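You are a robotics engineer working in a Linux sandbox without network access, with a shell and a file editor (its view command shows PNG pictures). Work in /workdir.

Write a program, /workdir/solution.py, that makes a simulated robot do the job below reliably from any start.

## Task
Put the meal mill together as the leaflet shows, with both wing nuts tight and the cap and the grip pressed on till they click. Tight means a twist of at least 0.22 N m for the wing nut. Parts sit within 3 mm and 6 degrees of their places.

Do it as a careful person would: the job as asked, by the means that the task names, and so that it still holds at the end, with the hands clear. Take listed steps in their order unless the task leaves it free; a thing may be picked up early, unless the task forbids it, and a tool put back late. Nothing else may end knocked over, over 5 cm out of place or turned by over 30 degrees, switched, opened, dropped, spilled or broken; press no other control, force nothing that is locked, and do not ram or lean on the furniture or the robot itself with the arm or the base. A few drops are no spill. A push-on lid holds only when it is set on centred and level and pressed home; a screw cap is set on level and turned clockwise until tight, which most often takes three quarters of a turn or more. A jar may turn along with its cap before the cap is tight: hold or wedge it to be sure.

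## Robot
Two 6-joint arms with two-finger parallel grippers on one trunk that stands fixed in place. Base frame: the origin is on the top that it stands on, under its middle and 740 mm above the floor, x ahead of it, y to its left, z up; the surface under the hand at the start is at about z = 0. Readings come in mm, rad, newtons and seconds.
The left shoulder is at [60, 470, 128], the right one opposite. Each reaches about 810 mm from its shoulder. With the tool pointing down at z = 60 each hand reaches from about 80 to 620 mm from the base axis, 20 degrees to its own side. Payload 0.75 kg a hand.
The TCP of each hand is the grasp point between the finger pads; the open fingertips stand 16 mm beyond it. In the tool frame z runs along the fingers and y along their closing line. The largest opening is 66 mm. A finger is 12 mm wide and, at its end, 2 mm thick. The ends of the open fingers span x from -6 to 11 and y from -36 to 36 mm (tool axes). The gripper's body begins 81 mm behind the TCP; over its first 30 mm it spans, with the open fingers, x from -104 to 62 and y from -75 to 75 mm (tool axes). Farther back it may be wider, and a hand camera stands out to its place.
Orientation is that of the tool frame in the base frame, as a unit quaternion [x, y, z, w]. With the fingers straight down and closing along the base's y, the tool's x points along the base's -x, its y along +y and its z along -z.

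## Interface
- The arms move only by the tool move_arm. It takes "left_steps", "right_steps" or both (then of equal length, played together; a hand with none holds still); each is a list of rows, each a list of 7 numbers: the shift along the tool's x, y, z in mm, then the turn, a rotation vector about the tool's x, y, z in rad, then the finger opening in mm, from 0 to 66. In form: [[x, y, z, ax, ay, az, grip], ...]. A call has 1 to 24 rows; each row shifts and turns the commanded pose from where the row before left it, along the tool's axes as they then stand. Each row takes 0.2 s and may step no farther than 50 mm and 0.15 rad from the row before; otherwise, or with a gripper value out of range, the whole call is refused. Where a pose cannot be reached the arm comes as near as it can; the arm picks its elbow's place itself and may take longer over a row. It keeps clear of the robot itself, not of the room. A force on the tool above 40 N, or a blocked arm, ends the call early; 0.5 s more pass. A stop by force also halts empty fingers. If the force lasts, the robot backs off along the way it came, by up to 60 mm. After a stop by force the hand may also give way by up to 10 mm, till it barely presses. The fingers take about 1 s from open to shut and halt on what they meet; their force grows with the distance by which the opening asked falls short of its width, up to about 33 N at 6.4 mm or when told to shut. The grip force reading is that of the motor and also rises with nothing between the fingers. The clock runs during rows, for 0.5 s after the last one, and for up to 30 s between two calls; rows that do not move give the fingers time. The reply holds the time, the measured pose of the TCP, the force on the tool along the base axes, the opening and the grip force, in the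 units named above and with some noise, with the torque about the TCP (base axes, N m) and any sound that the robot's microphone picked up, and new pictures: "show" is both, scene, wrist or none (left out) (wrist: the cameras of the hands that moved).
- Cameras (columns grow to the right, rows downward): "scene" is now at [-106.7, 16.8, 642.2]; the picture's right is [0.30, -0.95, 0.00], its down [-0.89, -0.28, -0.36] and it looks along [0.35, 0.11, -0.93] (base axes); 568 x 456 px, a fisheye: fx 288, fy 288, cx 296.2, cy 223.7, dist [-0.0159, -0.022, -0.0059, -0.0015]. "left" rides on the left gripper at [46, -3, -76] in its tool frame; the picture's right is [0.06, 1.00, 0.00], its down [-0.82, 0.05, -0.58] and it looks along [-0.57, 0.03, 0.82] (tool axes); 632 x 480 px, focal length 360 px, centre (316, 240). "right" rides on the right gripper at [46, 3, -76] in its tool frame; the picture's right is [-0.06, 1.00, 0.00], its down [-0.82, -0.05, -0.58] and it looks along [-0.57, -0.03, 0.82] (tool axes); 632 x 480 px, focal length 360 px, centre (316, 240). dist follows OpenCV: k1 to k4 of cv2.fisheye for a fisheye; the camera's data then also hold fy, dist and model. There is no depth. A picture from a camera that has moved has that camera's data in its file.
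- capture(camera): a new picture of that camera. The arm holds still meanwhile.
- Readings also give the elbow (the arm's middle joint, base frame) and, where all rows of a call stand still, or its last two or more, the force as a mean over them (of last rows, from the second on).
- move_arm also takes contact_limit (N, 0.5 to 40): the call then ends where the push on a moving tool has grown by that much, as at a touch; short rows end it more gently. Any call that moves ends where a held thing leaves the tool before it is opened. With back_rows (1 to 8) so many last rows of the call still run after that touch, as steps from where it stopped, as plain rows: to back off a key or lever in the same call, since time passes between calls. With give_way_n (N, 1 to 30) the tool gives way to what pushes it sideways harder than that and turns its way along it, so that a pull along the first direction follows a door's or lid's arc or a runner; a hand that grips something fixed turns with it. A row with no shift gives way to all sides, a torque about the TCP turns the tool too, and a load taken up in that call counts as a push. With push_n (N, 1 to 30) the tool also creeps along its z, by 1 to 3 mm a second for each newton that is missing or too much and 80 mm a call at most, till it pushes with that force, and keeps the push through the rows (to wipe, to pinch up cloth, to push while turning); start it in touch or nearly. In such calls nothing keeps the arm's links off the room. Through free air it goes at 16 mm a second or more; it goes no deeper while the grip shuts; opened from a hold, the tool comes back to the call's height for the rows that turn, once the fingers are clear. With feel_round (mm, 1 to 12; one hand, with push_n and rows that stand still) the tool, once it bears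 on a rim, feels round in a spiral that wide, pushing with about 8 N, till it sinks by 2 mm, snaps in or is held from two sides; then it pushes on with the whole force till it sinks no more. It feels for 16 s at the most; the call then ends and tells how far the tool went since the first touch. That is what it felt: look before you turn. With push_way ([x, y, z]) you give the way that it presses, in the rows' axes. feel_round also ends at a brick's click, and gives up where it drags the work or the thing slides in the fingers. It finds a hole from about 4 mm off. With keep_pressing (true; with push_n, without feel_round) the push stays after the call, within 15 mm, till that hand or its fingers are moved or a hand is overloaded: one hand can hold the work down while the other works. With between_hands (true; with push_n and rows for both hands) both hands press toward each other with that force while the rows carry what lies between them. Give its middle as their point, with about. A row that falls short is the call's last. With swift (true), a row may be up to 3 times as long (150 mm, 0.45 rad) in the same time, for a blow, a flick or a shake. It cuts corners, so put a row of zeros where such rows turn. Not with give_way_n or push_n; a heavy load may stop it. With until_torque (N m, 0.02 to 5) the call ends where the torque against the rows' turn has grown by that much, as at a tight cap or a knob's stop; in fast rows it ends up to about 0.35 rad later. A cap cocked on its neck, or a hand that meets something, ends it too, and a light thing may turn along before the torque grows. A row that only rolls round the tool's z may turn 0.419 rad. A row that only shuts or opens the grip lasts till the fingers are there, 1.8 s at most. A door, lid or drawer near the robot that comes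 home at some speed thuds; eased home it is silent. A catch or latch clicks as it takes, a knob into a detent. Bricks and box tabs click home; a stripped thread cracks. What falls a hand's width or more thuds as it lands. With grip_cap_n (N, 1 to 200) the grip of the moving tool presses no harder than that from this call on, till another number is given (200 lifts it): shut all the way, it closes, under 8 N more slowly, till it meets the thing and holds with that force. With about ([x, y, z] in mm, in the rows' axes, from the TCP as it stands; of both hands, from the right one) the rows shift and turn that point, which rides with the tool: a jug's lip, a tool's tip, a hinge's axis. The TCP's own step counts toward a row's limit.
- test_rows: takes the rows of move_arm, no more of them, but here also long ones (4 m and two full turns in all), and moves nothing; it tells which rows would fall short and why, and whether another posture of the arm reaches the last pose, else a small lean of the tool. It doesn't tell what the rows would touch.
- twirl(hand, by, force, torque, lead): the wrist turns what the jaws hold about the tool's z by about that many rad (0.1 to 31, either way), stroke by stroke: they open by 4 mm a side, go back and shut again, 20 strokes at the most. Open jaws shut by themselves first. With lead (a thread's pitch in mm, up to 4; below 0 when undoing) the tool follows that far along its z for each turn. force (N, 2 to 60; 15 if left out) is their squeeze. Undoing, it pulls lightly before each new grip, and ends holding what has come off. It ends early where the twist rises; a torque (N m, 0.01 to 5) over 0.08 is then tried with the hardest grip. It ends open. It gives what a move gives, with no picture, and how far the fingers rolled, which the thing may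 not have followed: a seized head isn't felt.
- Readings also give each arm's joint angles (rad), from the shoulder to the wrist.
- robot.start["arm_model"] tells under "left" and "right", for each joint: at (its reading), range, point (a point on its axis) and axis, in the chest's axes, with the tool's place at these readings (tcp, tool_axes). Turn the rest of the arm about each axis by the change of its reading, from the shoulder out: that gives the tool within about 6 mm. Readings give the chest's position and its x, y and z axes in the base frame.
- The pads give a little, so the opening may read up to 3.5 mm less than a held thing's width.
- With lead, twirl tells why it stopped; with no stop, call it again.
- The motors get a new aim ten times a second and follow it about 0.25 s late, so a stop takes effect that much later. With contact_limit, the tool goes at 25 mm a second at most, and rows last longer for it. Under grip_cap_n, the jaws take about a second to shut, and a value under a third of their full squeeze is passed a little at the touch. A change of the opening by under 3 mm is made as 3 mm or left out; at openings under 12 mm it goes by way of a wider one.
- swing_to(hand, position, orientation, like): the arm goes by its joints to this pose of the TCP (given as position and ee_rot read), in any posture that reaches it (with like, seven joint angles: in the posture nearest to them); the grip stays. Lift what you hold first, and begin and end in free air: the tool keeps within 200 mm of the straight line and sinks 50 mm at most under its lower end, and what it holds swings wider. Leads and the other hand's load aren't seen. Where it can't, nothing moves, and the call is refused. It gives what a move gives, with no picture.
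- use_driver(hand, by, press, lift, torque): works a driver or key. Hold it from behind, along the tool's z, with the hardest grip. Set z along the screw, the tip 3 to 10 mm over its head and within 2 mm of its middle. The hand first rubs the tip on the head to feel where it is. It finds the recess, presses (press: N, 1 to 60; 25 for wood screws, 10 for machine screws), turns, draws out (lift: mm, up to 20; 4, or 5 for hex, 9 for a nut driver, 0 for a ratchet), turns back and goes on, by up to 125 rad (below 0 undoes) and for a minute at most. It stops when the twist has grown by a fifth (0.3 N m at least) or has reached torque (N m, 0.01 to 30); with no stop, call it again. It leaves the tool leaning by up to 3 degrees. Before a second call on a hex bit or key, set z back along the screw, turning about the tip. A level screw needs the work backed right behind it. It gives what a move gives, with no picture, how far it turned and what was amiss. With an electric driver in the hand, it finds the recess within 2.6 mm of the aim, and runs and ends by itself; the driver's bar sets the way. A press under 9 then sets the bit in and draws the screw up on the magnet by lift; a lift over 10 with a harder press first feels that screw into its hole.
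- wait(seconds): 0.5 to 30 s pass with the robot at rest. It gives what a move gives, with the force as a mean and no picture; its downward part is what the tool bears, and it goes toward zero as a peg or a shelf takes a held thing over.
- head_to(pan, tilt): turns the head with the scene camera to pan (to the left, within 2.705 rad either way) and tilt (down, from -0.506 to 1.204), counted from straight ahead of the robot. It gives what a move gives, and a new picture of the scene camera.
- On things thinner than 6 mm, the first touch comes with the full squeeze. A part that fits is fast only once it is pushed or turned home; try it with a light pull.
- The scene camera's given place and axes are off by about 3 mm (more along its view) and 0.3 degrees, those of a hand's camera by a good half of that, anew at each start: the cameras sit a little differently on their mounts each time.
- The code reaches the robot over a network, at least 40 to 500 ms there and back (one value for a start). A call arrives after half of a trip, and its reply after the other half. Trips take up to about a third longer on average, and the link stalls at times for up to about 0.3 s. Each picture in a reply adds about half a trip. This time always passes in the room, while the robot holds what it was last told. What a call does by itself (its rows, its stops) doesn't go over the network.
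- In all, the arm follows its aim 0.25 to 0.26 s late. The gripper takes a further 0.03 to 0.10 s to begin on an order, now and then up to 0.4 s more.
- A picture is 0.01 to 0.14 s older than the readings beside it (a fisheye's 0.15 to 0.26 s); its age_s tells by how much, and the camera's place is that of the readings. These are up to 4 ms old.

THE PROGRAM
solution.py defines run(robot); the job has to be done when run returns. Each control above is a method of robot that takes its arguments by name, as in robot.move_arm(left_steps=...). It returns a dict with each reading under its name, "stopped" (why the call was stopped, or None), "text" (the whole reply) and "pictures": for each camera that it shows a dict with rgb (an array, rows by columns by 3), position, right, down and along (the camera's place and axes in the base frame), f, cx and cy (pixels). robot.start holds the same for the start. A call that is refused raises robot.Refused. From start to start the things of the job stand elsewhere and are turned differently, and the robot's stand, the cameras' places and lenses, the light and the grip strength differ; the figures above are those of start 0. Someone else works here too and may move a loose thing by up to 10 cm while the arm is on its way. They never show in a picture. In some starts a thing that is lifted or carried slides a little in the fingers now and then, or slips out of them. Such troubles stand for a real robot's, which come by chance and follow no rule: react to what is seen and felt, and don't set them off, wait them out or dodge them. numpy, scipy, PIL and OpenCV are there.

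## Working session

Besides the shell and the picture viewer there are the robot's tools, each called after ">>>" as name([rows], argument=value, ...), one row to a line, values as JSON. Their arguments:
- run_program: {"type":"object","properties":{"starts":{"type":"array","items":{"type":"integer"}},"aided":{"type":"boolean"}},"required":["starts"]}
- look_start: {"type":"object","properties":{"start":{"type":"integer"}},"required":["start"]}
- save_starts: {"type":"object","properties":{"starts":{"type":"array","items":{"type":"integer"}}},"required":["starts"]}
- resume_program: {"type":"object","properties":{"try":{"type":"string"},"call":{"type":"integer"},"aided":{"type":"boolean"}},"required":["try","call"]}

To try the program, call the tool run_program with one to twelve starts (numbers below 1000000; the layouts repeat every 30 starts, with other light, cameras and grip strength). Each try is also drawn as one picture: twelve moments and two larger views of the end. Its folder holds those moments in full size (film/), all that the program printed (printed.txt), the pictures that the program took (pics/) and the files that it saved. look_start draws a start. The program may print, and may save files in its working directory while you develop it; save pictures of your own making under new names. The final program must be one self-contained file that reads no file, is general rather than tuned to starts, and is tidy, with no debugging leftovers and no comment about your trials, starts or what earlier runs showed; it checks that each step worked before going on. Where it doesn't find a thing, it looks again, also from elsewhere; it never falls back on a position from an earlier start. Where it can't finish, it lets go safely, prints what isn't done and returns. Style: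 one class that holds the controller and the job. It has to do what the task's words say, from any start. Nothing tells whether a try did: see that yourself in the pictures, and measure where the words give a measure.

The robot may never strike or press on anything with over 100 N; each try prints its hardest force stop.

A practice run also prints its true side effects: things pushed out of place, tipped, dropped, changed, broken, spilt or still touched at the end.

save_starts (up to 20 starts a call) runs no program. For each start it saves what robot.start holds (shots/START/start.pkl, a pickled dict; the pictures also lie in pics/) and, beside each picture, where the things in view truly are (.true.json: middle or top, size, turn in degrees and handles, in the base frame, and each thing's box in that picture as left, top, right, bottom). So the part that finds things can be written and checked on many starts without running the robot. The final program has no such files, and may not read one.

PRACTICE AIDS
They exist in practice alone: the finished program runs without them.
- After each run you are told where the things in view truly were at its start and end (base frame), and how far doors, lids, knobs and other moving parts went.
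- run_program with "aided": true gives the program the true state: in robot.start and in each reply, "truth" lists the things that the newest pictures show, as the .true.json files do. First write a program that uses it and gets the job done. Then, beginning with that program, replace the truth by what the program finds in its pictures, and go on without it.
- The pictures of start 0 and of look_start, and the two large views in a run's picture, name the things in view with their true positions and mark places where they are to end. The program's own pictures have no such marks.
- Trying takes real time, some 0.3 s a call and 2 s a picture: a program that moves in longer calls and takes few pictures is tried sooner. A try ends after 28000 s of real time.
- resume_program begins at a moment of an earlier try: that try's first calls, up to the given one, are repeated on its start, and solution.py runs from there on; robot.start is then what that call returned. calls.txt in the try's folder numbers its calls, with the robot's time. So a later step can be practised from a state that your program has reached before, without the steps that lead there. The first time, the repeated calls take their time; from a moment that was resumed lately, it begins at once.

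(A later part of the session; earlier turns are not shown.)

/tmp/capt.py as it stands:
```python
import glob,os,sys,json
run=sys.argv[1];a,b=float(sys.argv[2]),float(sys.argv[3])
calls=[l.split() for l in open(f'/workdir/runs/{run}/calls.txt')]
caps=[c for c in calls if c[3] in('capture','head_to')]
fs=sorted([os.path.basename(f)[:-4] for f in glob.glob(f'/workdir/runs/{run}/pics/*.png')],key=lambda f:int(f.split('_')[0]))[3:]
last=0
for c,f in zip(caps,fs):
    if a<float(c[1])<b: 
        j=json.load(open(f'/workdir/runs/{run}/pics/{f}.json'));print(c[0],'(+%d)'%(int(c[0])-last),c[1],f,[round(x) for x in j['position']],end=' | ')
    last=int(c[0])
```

>>> run_program(starts=[234,235,236,237,238,239,240,241,242,243])

```text
start 234: the program ran to its end; ended at 3200 s after 1319 calls; force stops 0; side effects: none; picture: runs/057_start234/film.png
truly, at the start (base frame, mm): meal pan middle [327.0, -305.0, 17.0], turned -8.0 degrees; mill shaft middle [249.0, 188.0, 104.0], turned -100.0 degrees; cone burr middle [150.0, -55.0, 17.0], turned 57.0 degrees; ring burr middle [468.0, -443.0, 14.0], turned -173.0 degrees; feed worm middle [91.0, -150.0, 16.0], turned -32.0 degrees; hopper middle [399.0, 227.0, 33.0], turned -89.0 degrees; spacer middle [282.0, 227.0, 8.0], turned -165.0 degrees; spacer middle [152.0, 286.0, 10.0], turned 36.0 degrees; bridge middle [411.0, -252.0, 17.0], turned -93.0 degrees; bush middle [514.0, -6.0, 11.0], turned -111.0 degrees; setting ring middle [255.0, -176.0, 7.0], turned 65.0 degrees; crank middle [482.0, -76.0, 23.0], turned 12.0 degrees; wing nut middle [270.0, 402.0, 8.0], turned -60.0 degrees; wing nut middle [145.0, 150.0, 8.0], turned 3.0 degrees; crank grip middle [448.0, 82.0, 15.0], turned -67.0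 degrees; shaft cap middle [550.0, -266.0, 10.0], turned -171.0 degrees
truly, at the end (base frame, mm): meal pan middle [322.0, -29.0, 25.0], turned -90.0 degrees; mill shaft middle [340.0, -31.0, 150.0], turned 180.0 degrees; ring burr middle [340.0, -30.0, 94.0], turned 92.0 degrees; feed worm middle [340.0, -31.0, 130.0], turned -176.0 degrees; hopper middle [340.0, -30.0, 132.0], turned 90.0 degrees; spacer middle [341.0, 44.0, 175.0], turned -98.0 degrees; spacer middle [340.0, -104.0, 175.0], turned -26.0 degrees; bridge middle [341.0, -30.0, 190.0], turned -90.0 degrees; bush middle [340.0, -31.0, 196.0], turned -157.0 degrees; setting ring middle [340.0, -32.0, 214.0], turned -147.0 degrees; crank middle [340.0, -88.0, 238.0], turned -90.0 degrees; wing nut middle [340.0, 44.0, 205.0], turned -12.0 degrees; wing nut middle [340.0, -104.0, 205.0], turned -58.0 degrees; crank grip middle [339.0, -146.0, 254.0], turned 120.0 degrees; shaft cap middle [340.0, -33.0, 247.0], turned -126.0 degrees; peg board middle [258.0, 304.0, 10.0], turned -99.0 degrees
The meal mill is put together.

start 235: the program ran to its end; ended at 3008 s after 1361 calls; force stops 0; side effects: none; picture: runs/057_start235/film.png
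truly, at the start (base frame, mm): meal pan middle [305.0, -429.0, 17.0], turned 23.0 degrees; mill shaft middle [190.0, 210.0, 104.0], turned -108.0 degrees; cone burr middle [122.0, 8.0, 17.0], turned 84.0 degrees; ring burr middle [121.0, -209.0, 14.0], turned -161.0 degrees; feed worm middle [233.0, -265.0, 16.0], turned -137.0 degrees; hopper middle [372.0, 227.0, 33.0], turned 92.0 degrees; spacer middle [241.0, 436.0, 10.0], turned 106.0 degrees; spacer middle [278.0, 470.0, 10.0], turned -35.0 degrees; bridge middle [439.0, -229.0, 17.0], turned -113.0 degrees; bush middle [85.0, 283.0, 11.0], turned 173.0 degrees; setting ring middle [36.0, -233.0, 7.0], turned 37.0 degrees; crank middle [263.0, -171.0, 23.0], turned -38.0 degrees; wing nut middle [179.0, 86.0, 8.0], turned -16.0 degrees; wing nut middle [89.0, 85.0, 8.0], turned 38.0 degrees; crank grip middle [393.0, 386.0, 15.0], turned -124.0 degrees; shaft cap middle [450.0, -16.0, 10.0], turned -50.0 degrees
truly, at the end (base frame, mm): meal pan middle [271.0, 22.0, 25.0], turned -90.0 degrees; cone burr middle [290.0, 20.0, 97.0], turned 89.0 degrees; ring burr middle [290.0, 20.0, 94.0], turned -90.0 degrees; feed worm middle [290.0, 20.0, 130.0], turned 88.0 degrees; hopper middle [289.0, 20.0, 132.0], turned 90.0 degrees; bridge middle [291.0, 19.0, 190.0], turned 90.0 degrees; setting ring middle [290.0, 18.0, 214.0], turned 54.0 degrees; crank middle [289.0, -38.0, 238.0], turned -91.0 degrees; wing nut middle [290.0, 94.0, 205.0], turned 32.0 degrees; wing nut middle [290.0, -54.0, 205.0], turned 86.0 degrees; crank grip middle [288.0, -95.0, 254.0], turned 86.0 degrees; shaft cap middle [290.0, 18.0, 247.0], turned -7.0 degrees; peg board middle [205.0, 350.0, 10.0], turned -90.0 degrees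; maize tin middle [560.0, -450.0, 88.0], turned -102.0 degrees; leaflet middle [563.0, 375.0, 133.0], turned -89.0 degrees; shaft block middle [181.0, 182.0, 13.0], turned -108.0 degrees
The meal mill is put together.

start 236: the program ran to its end; ended at 2243 s after 999 calls; force stops 0; side effects: none; picture: runs/057_start236/film.png
truly, at the start (base frame, mm): meal pan middle [239.0, -185.0, 17.0], turned 67.0 degrees; mill shaft middle [272.0, 227.0, 104.0], turned -73.0 degrees; cone burr middle [467.0, -57.0, 17.0], turned -4.0 degrees; ring burr middle [210.0, -54.0, 14.0], turned 11.0 degrees; feed worm middle [40.0, -274.0, 16.0], turned -99.0 degrees; hopper middle [410.0, 229.0, 33.0], turned 88.0 degrees; spacer middle [145.0, 100.0, 10.0], turned -18.0 degrees; spacer middle [191.0, 449.0, 10.0], turned 63.0 degrees; bridge middle [500.0, -195.0, 17.0], turned -101.0 degrees; bush middle [237.0, 70.0, 11.0], turned -112.0 degrees; setting ring middle [459.0, -402.0, 7.0], turned -59.0 degrees; crank middle [363.0, -178.0, 23.0], turned 65.0 degrees; wing nut middle [227.0, 270.0, 8.0], turned 176.0 degrees; wing nut middle [149.0, 370.0, 8.0], turned 109.0 degrees; crank grip middle [426.0, 404.0, 15.0], turned 69.0 degrees; shaft cap middle [235.0, -316.0, 10.0], turned -21.0 degrees
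truly, at the end (base frame, mm): meal pan middle [322.0, 22.0, 25.0], turned -90.0 degrees; mill shaft middle [340.0, 20.0, 150.0], turned -95.0 degrees; ring burr middle [340.0, 20.0, 94.0], turned -90.0 degrees; feed worm middle [340.0, 20.0, 130.0], turned 85.0 degrees; hopper middle [341.0, 20.0, 132.0], turned -90.0 degrees; bridge middle [340.0, 20.0, 190.0], turned -90.0 degrees; bush middle [339.0, 20.0, 196.0], turned 113.0 degrees; setting ring middle [459.0, -402.0, 7.0], turned -59.0 degrees; crank middle [363.0, -178.0, 23.0], turned 65.0 degrees; wing nut middle [340.0, 94.0, 206.0], turned -7.0 degrees; wing nut middle [345.0, -42.0, 211.0], turned 93.0 degrees; crank grip middle [426.0, 404.0, 15.0], turned 69.0 degrees; shaft cap middle [235.0, -316.0, 10.0], turned -21.0 degrees; peg board middle [252.0, 364.0, 10.0], turned -84.0 degrees; shaft block middle [281.0, 199.0, 13.0], turned -73.0 degrees; leaflet middle [604.0, 354.0, 133.0], turned -92.0 degrees
the wing nut has slipped out of the right hand
Stopped: the wing nut is lost. Not done: wing nut, setting ring, crank, grip, cap.

start 237: the program ran to its end; ended at 2840 s after 1227 calls; force stops 0; side effects: none; picture: runs/057_start237/film.png
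truly, at the start (base frame, mm): meal pan middle [320.0, -343.0, 17.0], turned 80.0 degrees; mill shaft middle [243.0, 257.0, 104.0], turned -87.0 degrees; cone burr middle [223.0, -78.0, 17.0], turned 174.0 degrees; ring burr middle [192.0, -330.0, 14.0], turned 33.0 degrees; feed worm middle [226.0, -227.0, 16.0], turned 35.0 degrees; hopper middle [401.0, 223.0, 33.0], turned -88.0 degrees; spacer middle [208.0, 373.0, 8.0], turned -97.0 degrees; spacer middle [191.0, 129.0, 10.0], turned -100.0 degrees; bridge middle [443.0, -117.0, 17.0], turned -103.0 degrees; bush middle [142.0, 211.0, 11.0], turned -117.0 degrees; setting ring middle [563.0, -268.0, 7.0], turned -106.0 degrees; crank middle [506.0, 49.0, 23.0], turned -2.0 degrees; wing nut middle [441.0, 356.0, 8.0], turned 146.0 degrees; wing nut middle [396.0, 438.0, 8.0], turned -176.0 degrees; crank grip middle [69.0, 298.0, 15.0], turned 126.0 degrees; shaft cap middle [253.0, -170.0, 10.0], turned 163.0 degrees
truly, at the end (base frame, mm): meal pan middle [322.0, 20.0, 25.0], turned -90.0 degrees; cone burr middle [340.0, 20.0, 97.0], turned 179.0 degrees; ring burr middle [340.0, 20.0, 94.0], turned 90.0 degrees; feed worm middle [340.0, 20.0, 130.0], turned -91.0 degrees; hopper middle [341.0, 21.0, 132.0], turned -90.0 degrees; bridge middle [340.0, 20.0, 190.0], turned -90.0 degrees; setting ring middle [339.0, 19.0, 214.0], turned -40.0 degrees; crank middle [338.0, -38.0, 238.0], turned -91.0 degrees; wing nut middle [340.0, -54.0, 205.0], turned -2.0 degrees; wing nut middle [340.0, 94.0, 205.0], turned 91.0 degrees; crank grip middle [337.0, -95.0, 253.0], turned 105.0 degrees; shaft cap middle [339.0, 18.0, 247.0], turned 75.0 degrees; peg board middle [286.0, 392.0, 10.0], turned -90.0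 degrees; shaft block middle [244.0, 227.0, 13.0], turned -87.0 degrees; leaflet middle [596.0, 369.0, 133.0], turned -86.0 degrees; maize tin middle [610.0, -450.0, 88.0], turned -102.0 degrees
The meal mill is put together.

start 238: the program ran to its end; ended at 2939 s after 1342 calls; force stops 0; side effects: none; picture: runs/057_start238/film.png
truly, at the start (base frame, mm): meal pan middle [393.0, -352.0, 17.0], turned -16.0 degrees; mill shaft middle [261.0, 196.0, 104.0], turned -73.0 degrees; cone burr middle [214.0, -97.0, 17.0], turned 73.0 degrees; ring burr middle [276.0, -327.0, 14.0], turned -124.0 degrees; feed worm middle [243.0, -497.0, 16.0], turned 110.0 degrees; hopper middle [408.0, 187.0, 33.0], turned -96.0 degrees; spacer middle [235.0, 363.0, 22.0], turned -22.0 degrees; spacer middle [164.0, 187.0, 10.0], turned -111.0 degrees; bridge middle [578.0, -209.0, 17.0], turned -129.0 degrees; bush middle [158.0, 83.0, 11.0], turned -78.0 degrees; setting ring middle [454.0, -154.0, 7.0], turned -74.0 degrees; crank middle [307.0, -225.0, 23.0], turned -7.0 degrees; wing nut middle [272.0, 29.0, 16.0], turned 2.0 degrees; wing nut middle [156.0, 238.0, 8.0], turned 121.0 degrees; crank grip middle [457.0, -22.0, 15.0], turned -83.0 degrees; shaft cap middle [144.0, -270.0, 10.0], turned -103.0 degrees
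truly, at the end (base frame, mm): meal pan middle [322.0, -28.0, 25.0], turned -90.0 degrees; mill shaft middle [341.0, -31.0, 150.0], turned 0.0 degrees; ring burr middle [340.0, -29.0, 94.0], turned -91.0 degrees; feed worm middle [341.0, -31.0, 130.0], turned -5.0 degrees; hopper middle [339.0, -29.0, 132.0], turned -90.0 degrees; spacer middle [340.0, -104.0, 175.0], turned -85.0 degrees; bridge middle [341.0, -31.0, 190.0], turned -90.0 degrees; bush middle [341.0, -32.0, 196.0], turned -113.0 degrees; setting ring middle [341.0, -32.0, 214.0], turned -52.0 degrees; crank middle [341.0, -89.0, 238.0], turned -90.0 degrees; wing nut middle [340.0, -104.0, 205.0], turned 21.0 degrees; wing nut middle [340.0, 44.0, 205.0], turned -19.0 degrees; crank grip middle [341.0, -146.0, 254.0], turned 39.0 degrees; shaft cap middle [341.0, -33.0, 247.0], turned -114.0 degrees; peg board middle [197.0, 328.0, 10.0], turned -86.0 degrees; shaft block middle [268.0, 169.0, 13.0], turned -73.0 degrees
the cone burr has slipped out of the right hand
The meal mill is put together.

start 239: the program ran to its end; ended at 3145 s after 1211 calls; force stops 0; side effects: none; picture: runs/057_start239/film.png
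truly, at the start (base frame, mm): meal pan middle [186.0, -215.0, 17.0], turned -106.0 degrees; mill shaft middle [153.0, 133.0, 104.0], turned -117.0 degrees; cone burr middle [126.0, -89.0, 17.0], turned 116.0 degrees; ring burr middle [259.0, -470.0, 14.0], turned -52.0 degrees; feed worm middle [-6.0, -341.0, 16.0], turned -34.0 degrees; hopper middle [473.0, -48.0, 33.0], turned 62.0 degrees; spacer middle [337.0, 124.0, 10.0], turned 173.0 degrees; spacer middle [273.0, 275.0, 10.0], turned -43.0 degrees; bridge middle [415.0, -276.0, 17.0], turned -91.0 degrees; bush middle [98.0, 277.0, 11.0], turned -126.0 degrees; setting ring middle [302.0, -239.0, 7.0], turned -73.0 degrees; crank middle [347.0, -353.0, 23.0], turned 82.0 degrees; wing nut middle [405.0, 110.0, 8.0], turned -11.0 degrees; wing nut middle [412.0, 310.0, 8.0], turned -119.0 degrees; crank grip middle [386.0, 255.0, 15.0], turned -178.0 degrees; shaft cap middle [488.0, -302.0, 10.0], turned -131.0 degrees
truly, at the end (base frame, mm): meal pan middle [272.0, -80.0, 25.0], turned -90.0 degrees; mill shaft middle [290.0, -81.0, 150.0], turned -180.0 degrees; cone burr middle [290.0, -80.0, 97.0], turned -1.0 degrees; ring burr middle [290.0, -80.0, 94.0], turned 89.0 degrees; feed worm middle [290.0, -81.0, 130.0], turned 0.0 degrees; hopper middle [290.0, -80.0, 132.0], turned 90.0 degrees; spacer middle [291.0, -154.0, 175.0], turned -113.0 degrees; spacer middle [290.0, -6.0, 175.0], turned -115.0 degrees; bridge middle [291.0, -81.0, 190.0], turned 90.0 degrees; bush middle [290.0, -82.0, 196.0], turned -71.0 degrees; setting ring middle [290.0, -82.0, 214.0], turned -12.0 degrees; crank middle [290.0, -138.0, 238.0], turned -90.0 degrees; wing nut middle [290.0, -154.0, 205.0], turned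 35.0 degrees; wing nut middle [290.0, -6.0, 205.0], turned -41.0 degrees; crank grip middle [289.0, -196.0, 254.0], turned 133.0 degrees; shaft cap middle [290.0, -83.0, 247.0], turned 3.0 degrees
The meal mill is put together.

start 240: the program ran to its end; ended at 2877 s after 1314 calls; force stops 0; side effects: none; picture: runs/057_start240/film.png
truly, at the start (base frame, mm): meal pan middle [182.0, -166.0, 17.0], turned -11.0 degrees; mill shaft middle [110.0, 101.0, 104.0], turned -65.0 degrees; cone burr middle [289.0, -228.0, 17.0], turned 63.0 degrees; ring burr middle [52.0, -144.0, 14.0], turned -121.0 degrees; feed worm middle [246.0, -434.0, 16.0], turned 166.0 degrees; hopper middle [395.0, 190.0, 33.0], turned -90.0 degrees; spacer middle [325.0, 68.0, 10.0], turned 69.0 degrees; spacer middle [267.0, 361.0, 22.0], turned 140.0 degrees; bridge middle [547.0, -212.0, 17.0], turned -71.0 degrees; bush middle [209.0, 371.0, 23.0], turned -16.0 degrees; setting ring middle [350.0, -309.0, 7.0], turned -178.0 degrees; crank middle [522.0, -38.0, 23.0], turned 129.0 degrees; wing nut middle [158.0, 282.0, 8.0], turned -94.0 degrees; wing nut middle [356.0, 434.0, 8.0], turned 10.0 degrees; crank grip middle [335.0, 342.0, 15.0], turned -82.0 degrees; shaft cap middle [152.0, -296.0, 10.0], turned 66.0 degrees
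truly, at the end (base frame, mm): meal pan middle [321.0, -28.0, 25.0], turned -90.0 degrees; mill shaft middle [341.0, -31.0, 150.0], turned -91.0 degrees; ring burr middle [340.0, -31.0, 94.0], turned 90.0 degrees; feed worm middle [341.0, -31.0, 130.0], turned 88.0 degrees; hopper middle [339.0, -31.0, 132.0], turned -90.0 degrees; spacer middle [340.0, -104.0, 175.0], turned 125.0 degrees; spacer middle [340.0, 44.0, 175.0], turned 67.0 degrees; bridge middle [341.0, -31.0, 190.0], turned -90.0 degrees; bush middle [342.0, -32.0, 196.0], turned 156.0 degrees; setting ring middle [342.0, -32.0, 214.0], turned -111.0 degrees; crank middle [342.0, -89.0, 238.0], turned -91.0 degrees; wing nut middle [340.0, -104.0, 205.0], turned -6.0 degrees; wing nut middle [340.0, 44.0, 205.0], turned -24.0 degrees; crank grip middle [340.0, -146.0, 253.0], turned 117.0 degrees; shaft cap middle [343.0, -33.0, 247.0], turned 100.0 degrees; peg board middle [246.0, 325.0, 10.0], turned -94.0 degrees
the crank has slipped out of the right hand
The meal mill is put together.

start 241: the program ran to its end; ended at 3547 s after 1443 calls; force stops 0; side effects: none; picture: runs/057_start241/film.png
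truly, at the start (base frame, mm): meal pan middle [342.0, -71.0, 17.0], turned -130.0 degrees; mill shaft middle [283.0, 270.0, 104.0], turned -93.0 degrees; cone burr middle [222.0, -114.0, 17.0], turned -14.0 degrees; ring burr middle [179.0, -284.0, 14.0], turned 22.0 degrees; feed worm middle [82.0, -4.0, 16.0], turned 54.0 degrees; hopper middle [395.0, 290.0, 33.0], turned -90.0 degrees; spacer middle [170.0, 330.0, 10.0], turned -174.0 degrees; spacer middle [359.0, 534.0, 10.0], turned 99.0 degrees; bridge middle [486.0, -116.0, 17.0], turned -107.0 degrees; bush middle [229.0, 495.0, 11.0], turned 125.0 degrees; setting ring middle [267.0, -203.0, 7.0], turned 20.0 degrees; crank middle [517.0, 127.0, 23.0], turned 13.0 degrees; wing nut middle [425.0, 453.0, 8.0], turned 120.0 degrees; wing nut middle [203.0, 157.0, 8.0], turned 18.0 degrees; crank grip middle [245.0, 544.0, 15.0], turned 21.0 degrees; shaft cap middle [183.0, 83.0, 10.0], turned 90.0 degrees
truly, at the end (base frame, mm): meal pan middle [321.0, 69.0, 25.0], turned -90.0 degrees; mill shaft middle [341.0, 69.0, 150.0], turned 90.0 degrees; ring burr middle [341.0, 70.0, 94.0], turned -91.0 degrees; feed worm middle [341.0, 69.0, 130.0], turned 175.0 degrees; hopper middle [340.0, 69.0, 132.0], turned 90.0 degrees; spacer middle [340.0, -4.0, 175.0], turned 7.0 degrees; bridge middle [341.0, 69.0, 190.0], turned -90.0 degrees; bush middle [341.0, 68.0, 196.0], turned -161.0 degrees; setting ring middle [341.0, 68.0, 214.0], turned -133.0 degrees; crank middle [341.0, 12.0, 238.0], turned -90.0 degrees; wing nut middle [340.0, 144.0, 205.0], turned 89.0 degrees; wing nut middle [340.0, -4.0, 205.0], turned -1.0 degrees; crank grip middle [341.0, -46.0, 254.0], turned 145.0 degrees; shaft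 cap middle [342.0, 67.0, 247.0], turned 179.0 degrees; peg board middle [255.0, 400.0, 10.0], turned -90.0 degrees; shaft block middle [281.0, 241.0, 13.0], turned -92.0 degrees
The meal mill is put together.

start 242: the program ran to its end; ended at 4117 s after 1606 calls; force stops 0; side effects: none; picture: runs/057_start242/film.png
truly, at the start (base frame, mm): meal pan middle [374.0, -295.0, 17.0], turned 5.0 degrees; mill shaft middle [153.0, 100.0, 104.0], turned -91.0 degrees; cone burr middle [289.0, -160.0, 17.0], turned 64.0 degrees; ring burr middle [281.0, -493.0, 14.0], turned -116.0 degrees; feed worm middle [178.0, -109.0, 16.0], turned -47.0 degrees; hopper middle [381.0, 141.0, 33.0], turned 96.0 degrees; spacer middle [156.0, 371.0, 10.0], turned 125.0 degrees; spacer middle [148.0, -46.0, 10.0], turned 133.0 degrees; bridge middle [460.0, -250.0, 17.0], turned -90.0 degrees; setting ring middle [526.0, -74.0, 7.0], turned 142.0 degrees; crank middle [520.0, -275.0, 23.0], turned 87.0 degrees; wing nut middle [243.0, -10.0, 8.0], turned 158.0 degrees; wing nut middle [446.0, 353.0, 8.0], turned 113.0 degrees; crank grip middle [375.0, 278.0, 15.0], turned 19.0 degrees; shaft cap middle [279.0, -353.0, 10.0], turned 19.0 degrees; leaflet middle [597.0, 316.0, 133.0], turned -90.0 degrees
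truly, at the end (base frame, mm): meal pan middle [321.0, -29.0, 25.0], turned -90.0 degrees; mill shaft middle [341.0, -31.0, 150.0], turned -89.0 degrees; ring burr middle [340.0, -30.0, 94.0], turned 89.0 degrees; feed worm middle [341.0, -31.0, 130.0], turned -180.0 degrees; hopper middle [340.0, -29.0, 132.0], turned 90.0 degrees; spacer middle [341.0, 44.0, 175.0], turned 23.0 degrees; bridge middle [341.0, -31.0, 190.0], turned -90.0 degrees; bush middle [341.0, -32.0, 196.0], turned 153.0 degrees; setting ring middle [341.0, -32.0, 214.0], turned 70.0 degrees; crank middle [342.0, -88.0, 238.0], turned -89.0 degrees; wing nut middle [340.0, -104.0, 205.0], turned -57.0 degrees; wing nut middle [340.0, 44.0, 205.0], turned -155.0 degrees; crank grip middle [343.0, -146.0, 253.0], turned -109.0 degrees; shaft cap middle [341.0, -33.0, 247.0], turned -131.0 degrees; peg board middle [255.0, 300.0, 10.0], turned -90.0 degrees; bridge rest middle [460.0, -250.0, 6.0], turned -90.0 degrees
the pan has slipped out of the right hand
the cone burr has slipped out of the right hand
the wing nut has slipped out of the left hand
The meal mill is put together.

start 243: the program ran to its end; ended at 3023 s after 1335 calls; force stops 0; side effects: none; picture: runs/057_start243/film.png
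truly, at the start (base frame, mm): meal pan middle [226.0, -148.0, 17.0], turned 110.0 degrees; mill shaft middle [136.0, 152.0, 104.0], turned -90.0 degrees; cone burr middle [345.0, -500.0, 17.0], turned 81.0 degrees; ring burr middle [323.0, -324.0, 14.0], turned 166.0 degrees; feed worm middle [430.0, -148.0, 16.0], turned 77.0 degrees; hopper middle [382.0, 220.0, 33.0], turned -90.0 degrees; spacer middle [384.0, 68.0, 10.0], turned -108.0 degrees; spacer middle [207.0, 421.0, 10.0], turned -46.0 degrees; bridge middle [414.0, -319.0, 17.0], turned -89.0 degrees; bush middle [175.0, -20.0, 11.0], turned 93.0 degrees; setting ring middle [232.0, -307.0, 7.0], turned 91.0 degrees; crank middle [558.0, 51.0, 23.0], turned 162.0 degrees; wing nut middle [209.0, 45.0, 8.0], turned 112.0 degrees; wing nut middle [438.0, 53.0, 8.0], turned 145.0 degrees; crank grip middle [313.0, 402.0, 15.0], turned 50.0 degrees; shaft cap middle [498.0, -51.0, 10.0], turned 146.0 degrees
truly, at the end (base frame, mm): meal pan middle [322.0, -28.0, 25.0], turned -90.0 degrees; cone burr middle [340.0, -30.0, 97.0], turned 1.0 degrees; ring burr middle [340.0, -29.0, 94.0], turned 91.0 degrees; feed worm middle [340.0, -30.0, 130.0], turned 2.0 degrees; hopper middle [340.0, -30.0, 132.0], turned 90.0 degrees; bridge middle [341.0, -29.0, 190.0], turned 90.0 degrees; setting ring middle [340.0, -31.0, 214.0], turned -11.0 degrees; crank middle [341.0, -87.0, 239.0], turned -89.0 degrees; wing nut middle [340.0, -104.0, 205.0], turned 45.0 degrees; wing nut middle [340.0, 44.0, 206.0], turned 40.0 degrees; crank grip middle [342.0, -144.0, 254.0], turned 116.0 degrees; shaft cap middle [341.0, -31.0, 247.0], turned -169.0 degrees; peg board middle [255.0, 300.0, 10.0], turned -90.0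 degrees; bridge rest middle [414.0, -319.0, 6.0], turned -89.0 degrees; leaflet middle [594.0, 346.0, 133.0], turned -89.0 degrees; maize tin middle [610.0, -500.0, 88.0], turned -102.0 degrees
The meal mill is put together.
```

```bash
cd /workdir; ls runs/057_start234/film; python - <<'EOF'
import cv2,glob,numpy as np
im=cv2.imread('runs/057_start234/film.png');print(im.shape)
for f in sorted(glob.glob('runs/057_start234/film/*'))[-3:]: print(f,cv2.imread(f).shape if f.endswith('png') or f.endswith('jpg') else '')
EOF
```

```text
00_0s.png
01_41s.png
02_139s.png
03_257s.png
04_523s.png
05_799s.png
06_1090s.png
07_1350s.png
08_1845s.png
09_2270s.png
10_2949s.png
11_3200s.png
(1000, 1280, 3)
runs/057_start234/film/09_2270s.png (400, 640, 3)
runs/057_start234/film/10_2949s.png (400, 640, 3)
runs/057_start234/film/11_3200s.png (400, 640, 3)
```

View /workdir/runs/057_start236/film.png

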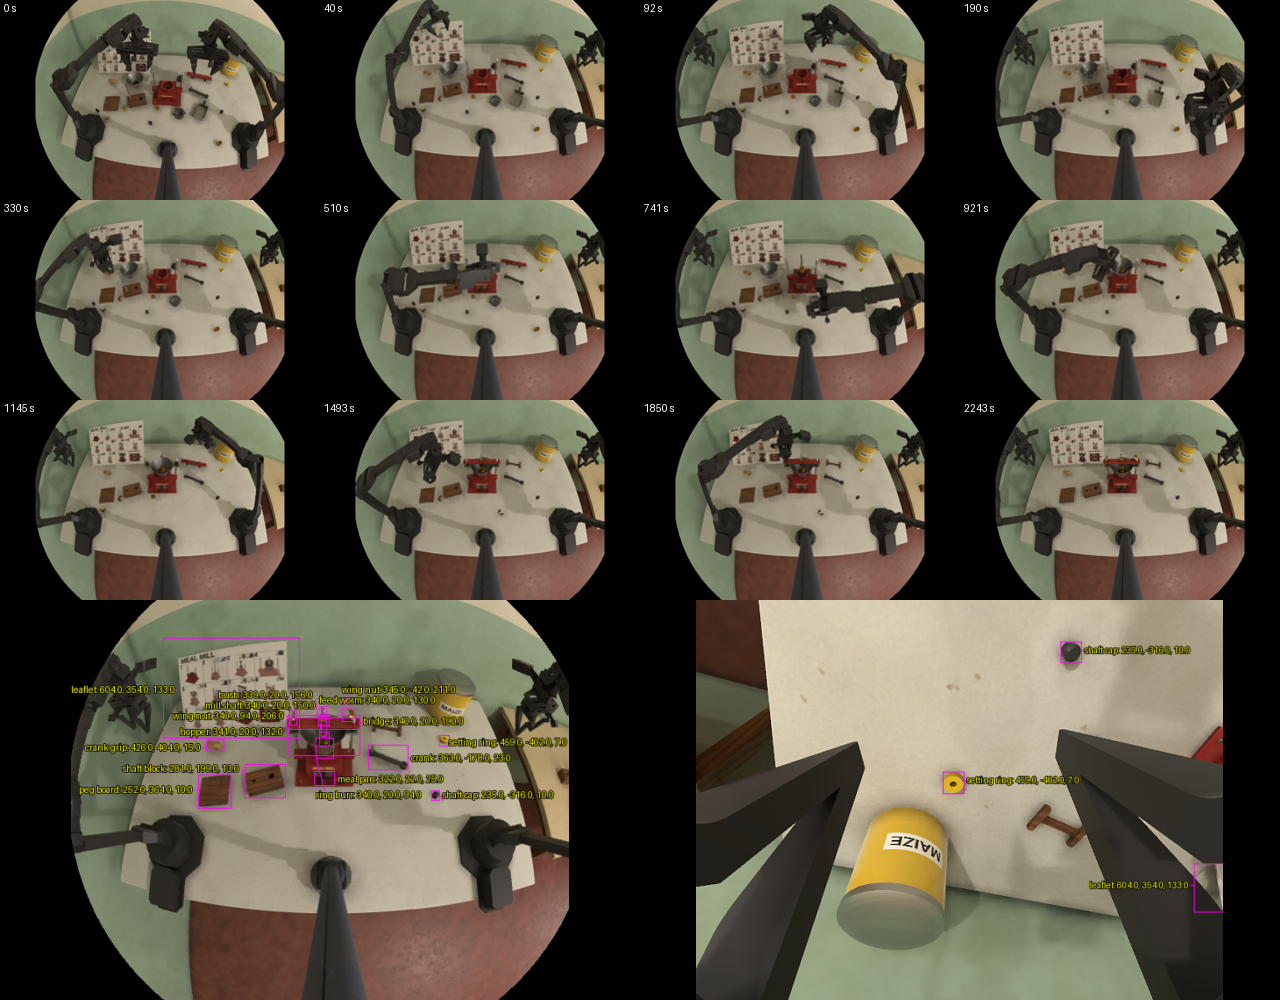

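```bash
cd /workdir; python - <<'EOF'
import cv2,glob,numpy as np,os
S=(234,235,237,238,239,240,241,242,243)
A,B=[],[]
for s in S:
    fs=sorted(glob.glob(f'runs/057_start{s}/pics/*.png'),key=lambda f:int(os.path.basename(f).split('_')[0]))
    im=cv2.imread(fs[-1])[::-1,::-1][90:480,100:540].copy();cv2.putText(im,f'{s} {os.path.basename(fs[-1])}',(5,20),0,0.6,(0,255,255),2);A.append(im)
    im=cv2.imread(sorted(glob.glob(f'runs/057_start{s}/film/*'))[-1])[10:300,60:580].copy();cv2.putText(im,str(s),(5,20),0,0.6,(0,255,255),2);B.append(im)
for n,L in (('a',A),('b',B)): cv2.imwrite(f'view/{n}.png',np.vstack([np.hstack(L[i:i+3]) for i in (0,3,6)]))
EOF
python /tmp/capt.py 057_start236 1800 2060
```

```text
824 (+9) 1808.5 886_left [379, 86, 304] | 833 (+9) 1834.8 895_left [377, 86, 298] | 842 (+9) 1860.4 905_left [378, 85, 302] | 851 (+9) 1886.5 914_left [378, 85, 304] | 858 (+7) 1903.3 921_left [292, 115, 302] | 861 (+3) 1906.3 924_left [289, 115, 340] | 865 (+4) 1919.7 928_right [99, -71, 197] | 867 (+2) 1924.7 930_right [191, -187, 168] | 872 (+5) 1936.8 935_right [197, -112, 129] | 880 (+8) 1947.0 943_right [182, -91, 140] | 885 (+5) 1957.4 949_right [242, -61, 261] | 887 (+2) 1962.5 951_left [398, 199, 290] | 890 (+3) 1970.1 954_left [90, 73, 248] | 900 (+10) 1991.7 964_right [215, -68, 269] | 903 (+3) 2000.4 967_left [380, 134, 330] | 904 (+1) 2005.2 968_right [214, -68, 273] | 906 (+2) 2006.8 970_left [380, 132, 326] | 909 (+3) 2014.9 973_left [91, 76, 253] | 915 (+6) 2037.7 979_right [411, -110, 327] | 918 (+3) 2045.3 982_right [151, -91, 277] | 920 (+2) 2049.4 984_right [326, -306, 230] | 
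```

View /workdir/view/a.png

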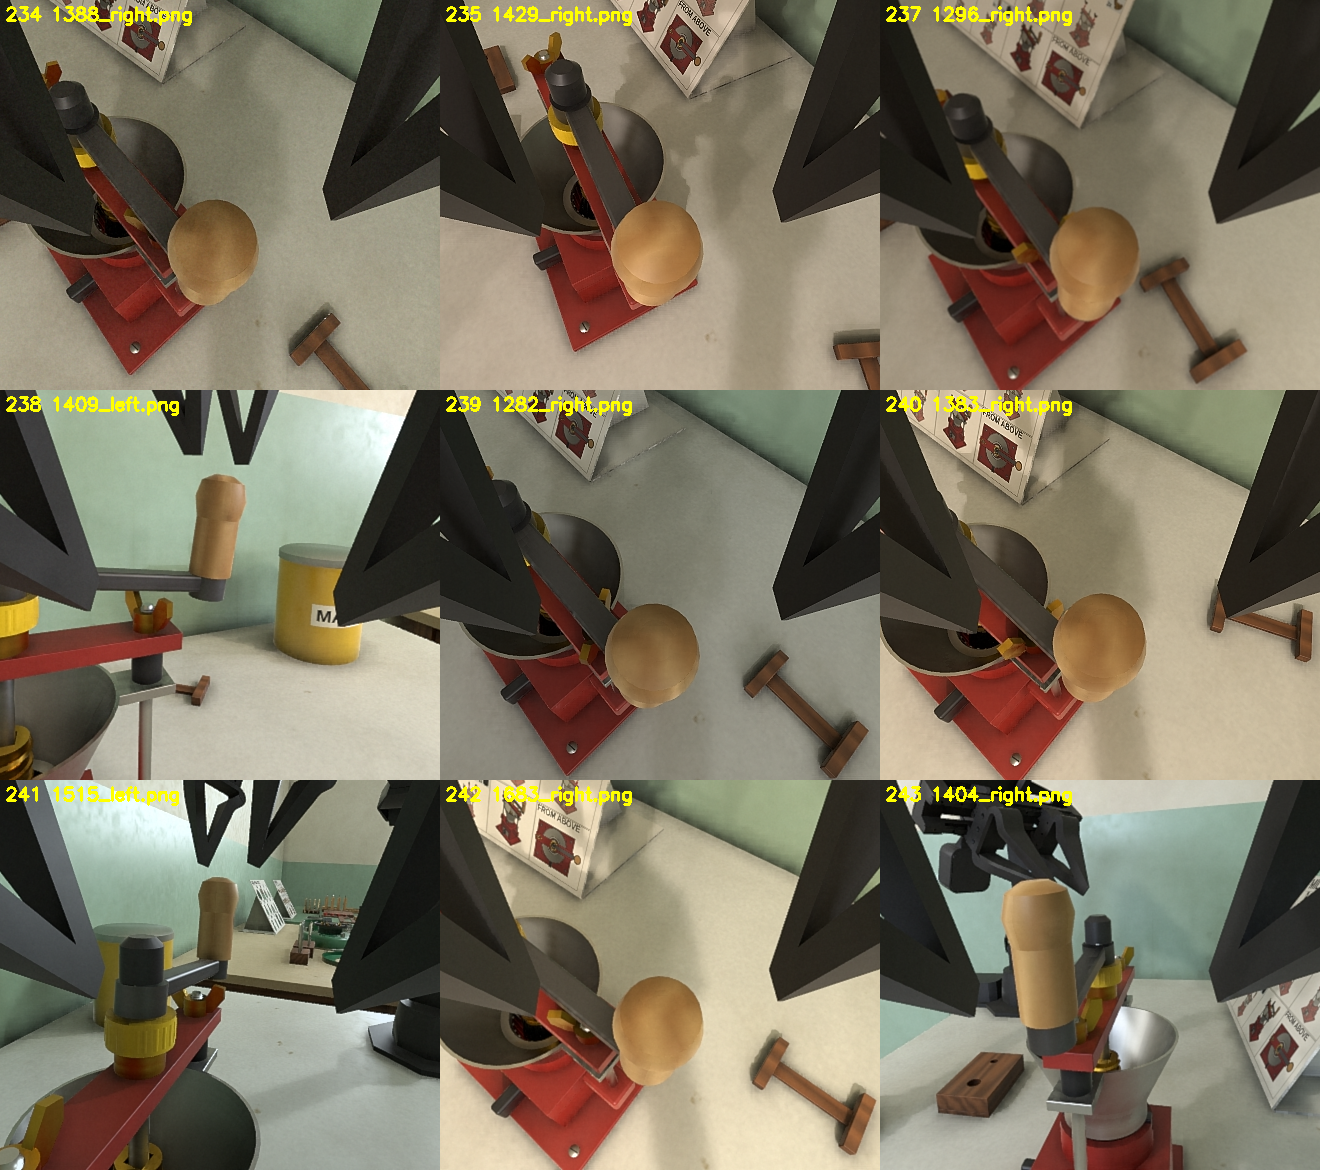

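View /workdir/view/b.png

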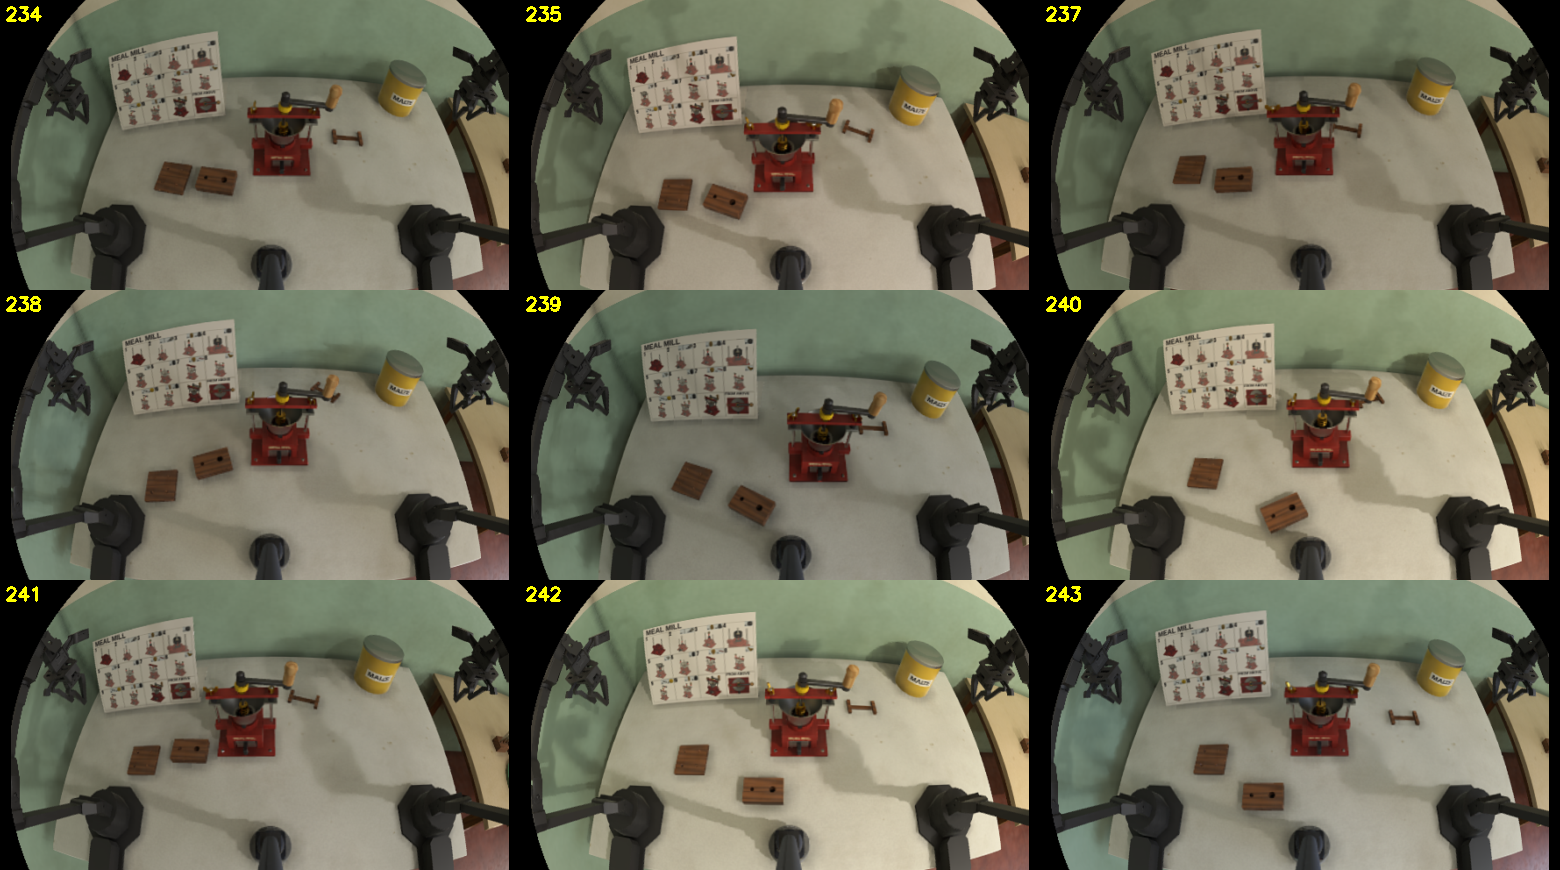

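```bash
cd /workdir; python - <<'EOF'
import cv2,glob,numpy as np,os
L=[]
for n in (928,930,935,943,949,951,954,964,967,968,970,973):
    f=glob.glob(f'runs/057_start236/pics/{n}_*.png')[0]
    im=cv2.resize(cv2.imread(f)[110:350,196:436],None,fx=1.6,fy=1.6,interpolation=cv2.INTER_CUBIC)[::-1,::-1].copy();cv2.putText(im,os.path.basename(f),(5,20),0,0.6,(0,255,255),2);L.append(im)
cv2.imwrite('view/a.png',np.vstack([np.hstack(L[i:i+4]) for i in (0,4,8)]))
EOF
sed -n '866,912p' runs/057_start236/calls.txt | tr '\n' ';'
```

```text
866 1924.5 s move_arm;867 1924.7 s capture;868 1927.8 s move_arm;869 1933.3 s move_arm;870 1935.5 s move_arm;871 1936.7 s move_arm;872 1936.8 s capture;873 1938.2 s move_arm;874 1939.5 s move_arm;875 1940.6 s move_arm;876 1942.4 s move_arm;877 1943.3 s move_arm;878 1945.1 s move_arm;879 1946.9 s move_arm;880 1947.0 s capture;881 1953.0 s move_arm;882 1955.2 s move_arm;883 1956.1 s move_arm;884 1957.3 s move_arm;885 1957.4 s capture;886 1962.4 s move_arm;887 1962.5 s capture;888 1968.2 s move_arm;889 1970.0 s move_arm;890 1970.1 s capture;891 1978.2 s move_arm;892 1980.2 s move_arm;893 1982.2 s move_arm;894 1984.3 s move_arm;895 1986.3 s move_arm;896 1987.3 s move_arm;897 1988.6 s move_arm;898 1990.2 s move_arm;899 1991.6 s move_arm;900 1991.7 s capture;901 1997.5 s move_arm;902 2000.3 s move_arm;903 2000.4 s capture;904 2005.2 s capture;905 2006.6 s move_arm;906 2006.8 s capture;907 2012.5 s move_arm;908 2014.8 s move_arm;909 2014.9 s capture;910 2026.8 s move_arm;911 2028.8 s move_arm;912 2029.7 s swing_to;
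```

View /workdir/view/a.png

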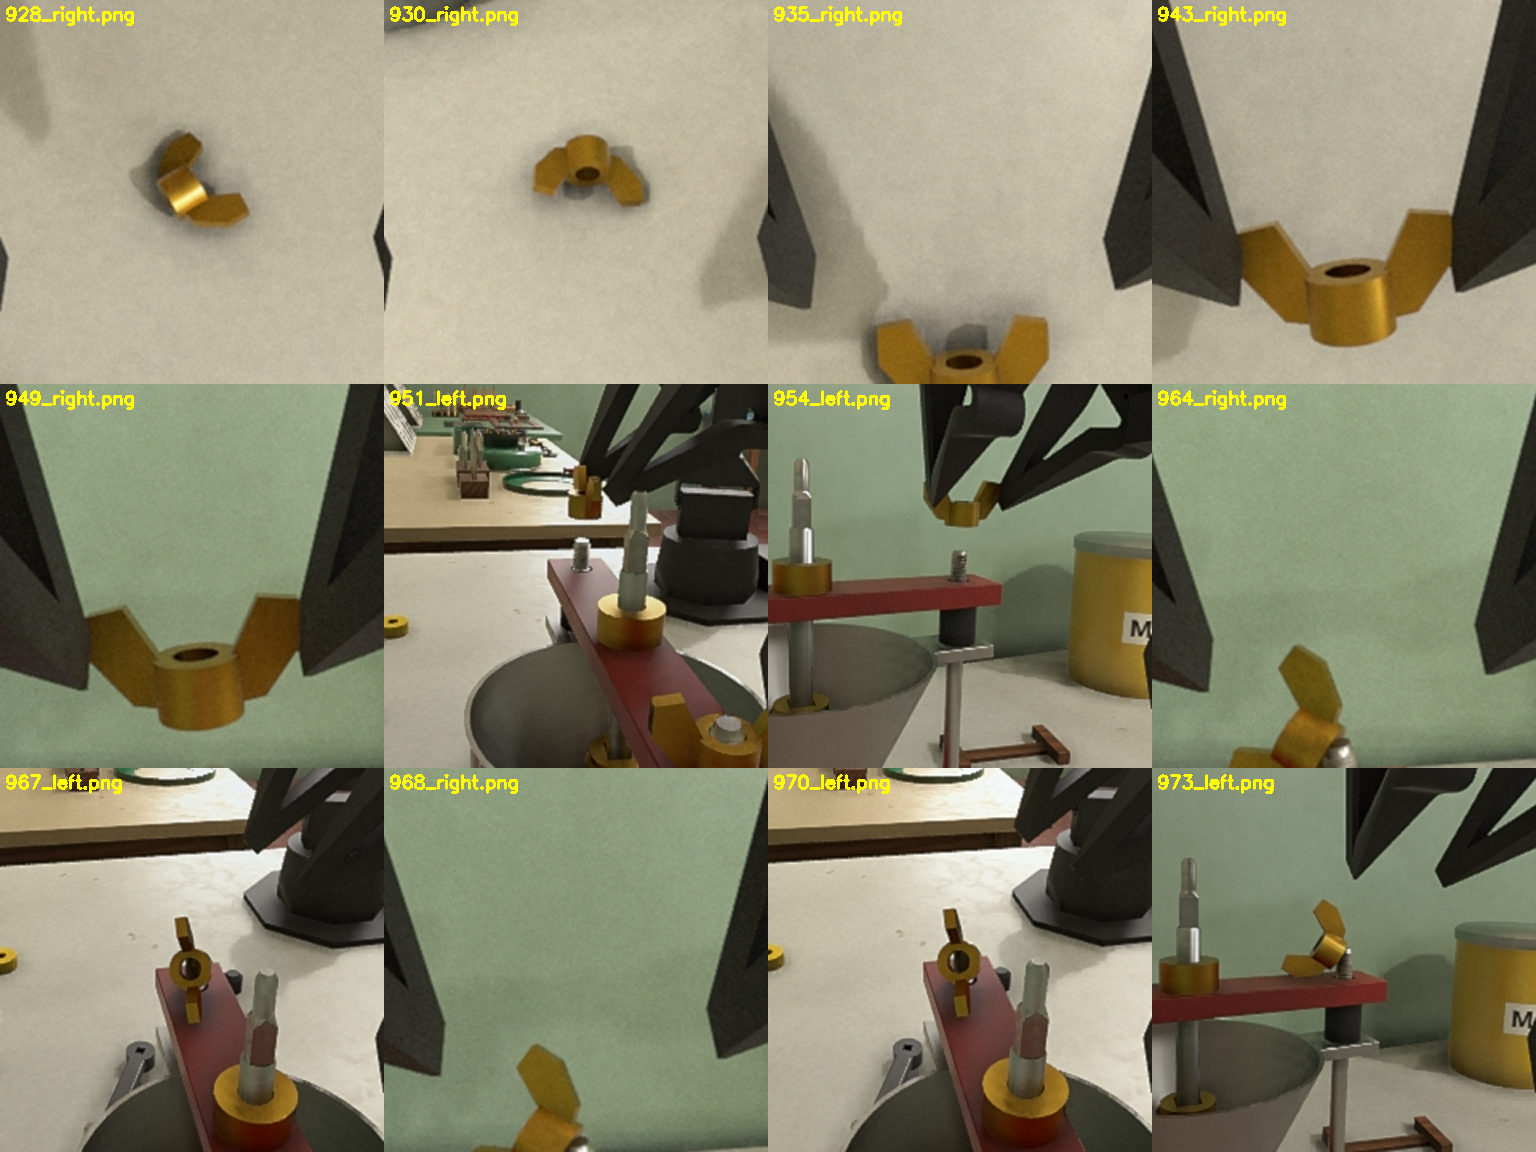

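```bash
cd /workdir; cmp solution.py build/solution_057.py && echo same; wc solution.py; python -m py_compile solution.py && echo compiles; grep -n "open(\|np.load\|pickle\|imwrite\|\.save(\|truth" solution.py | head; grep -n "^class \|^def run" solution.py
```

```text
same
  2658  16830 141327 solution.py
compiles
989:class Assembler:
2657:def run(robot):
```

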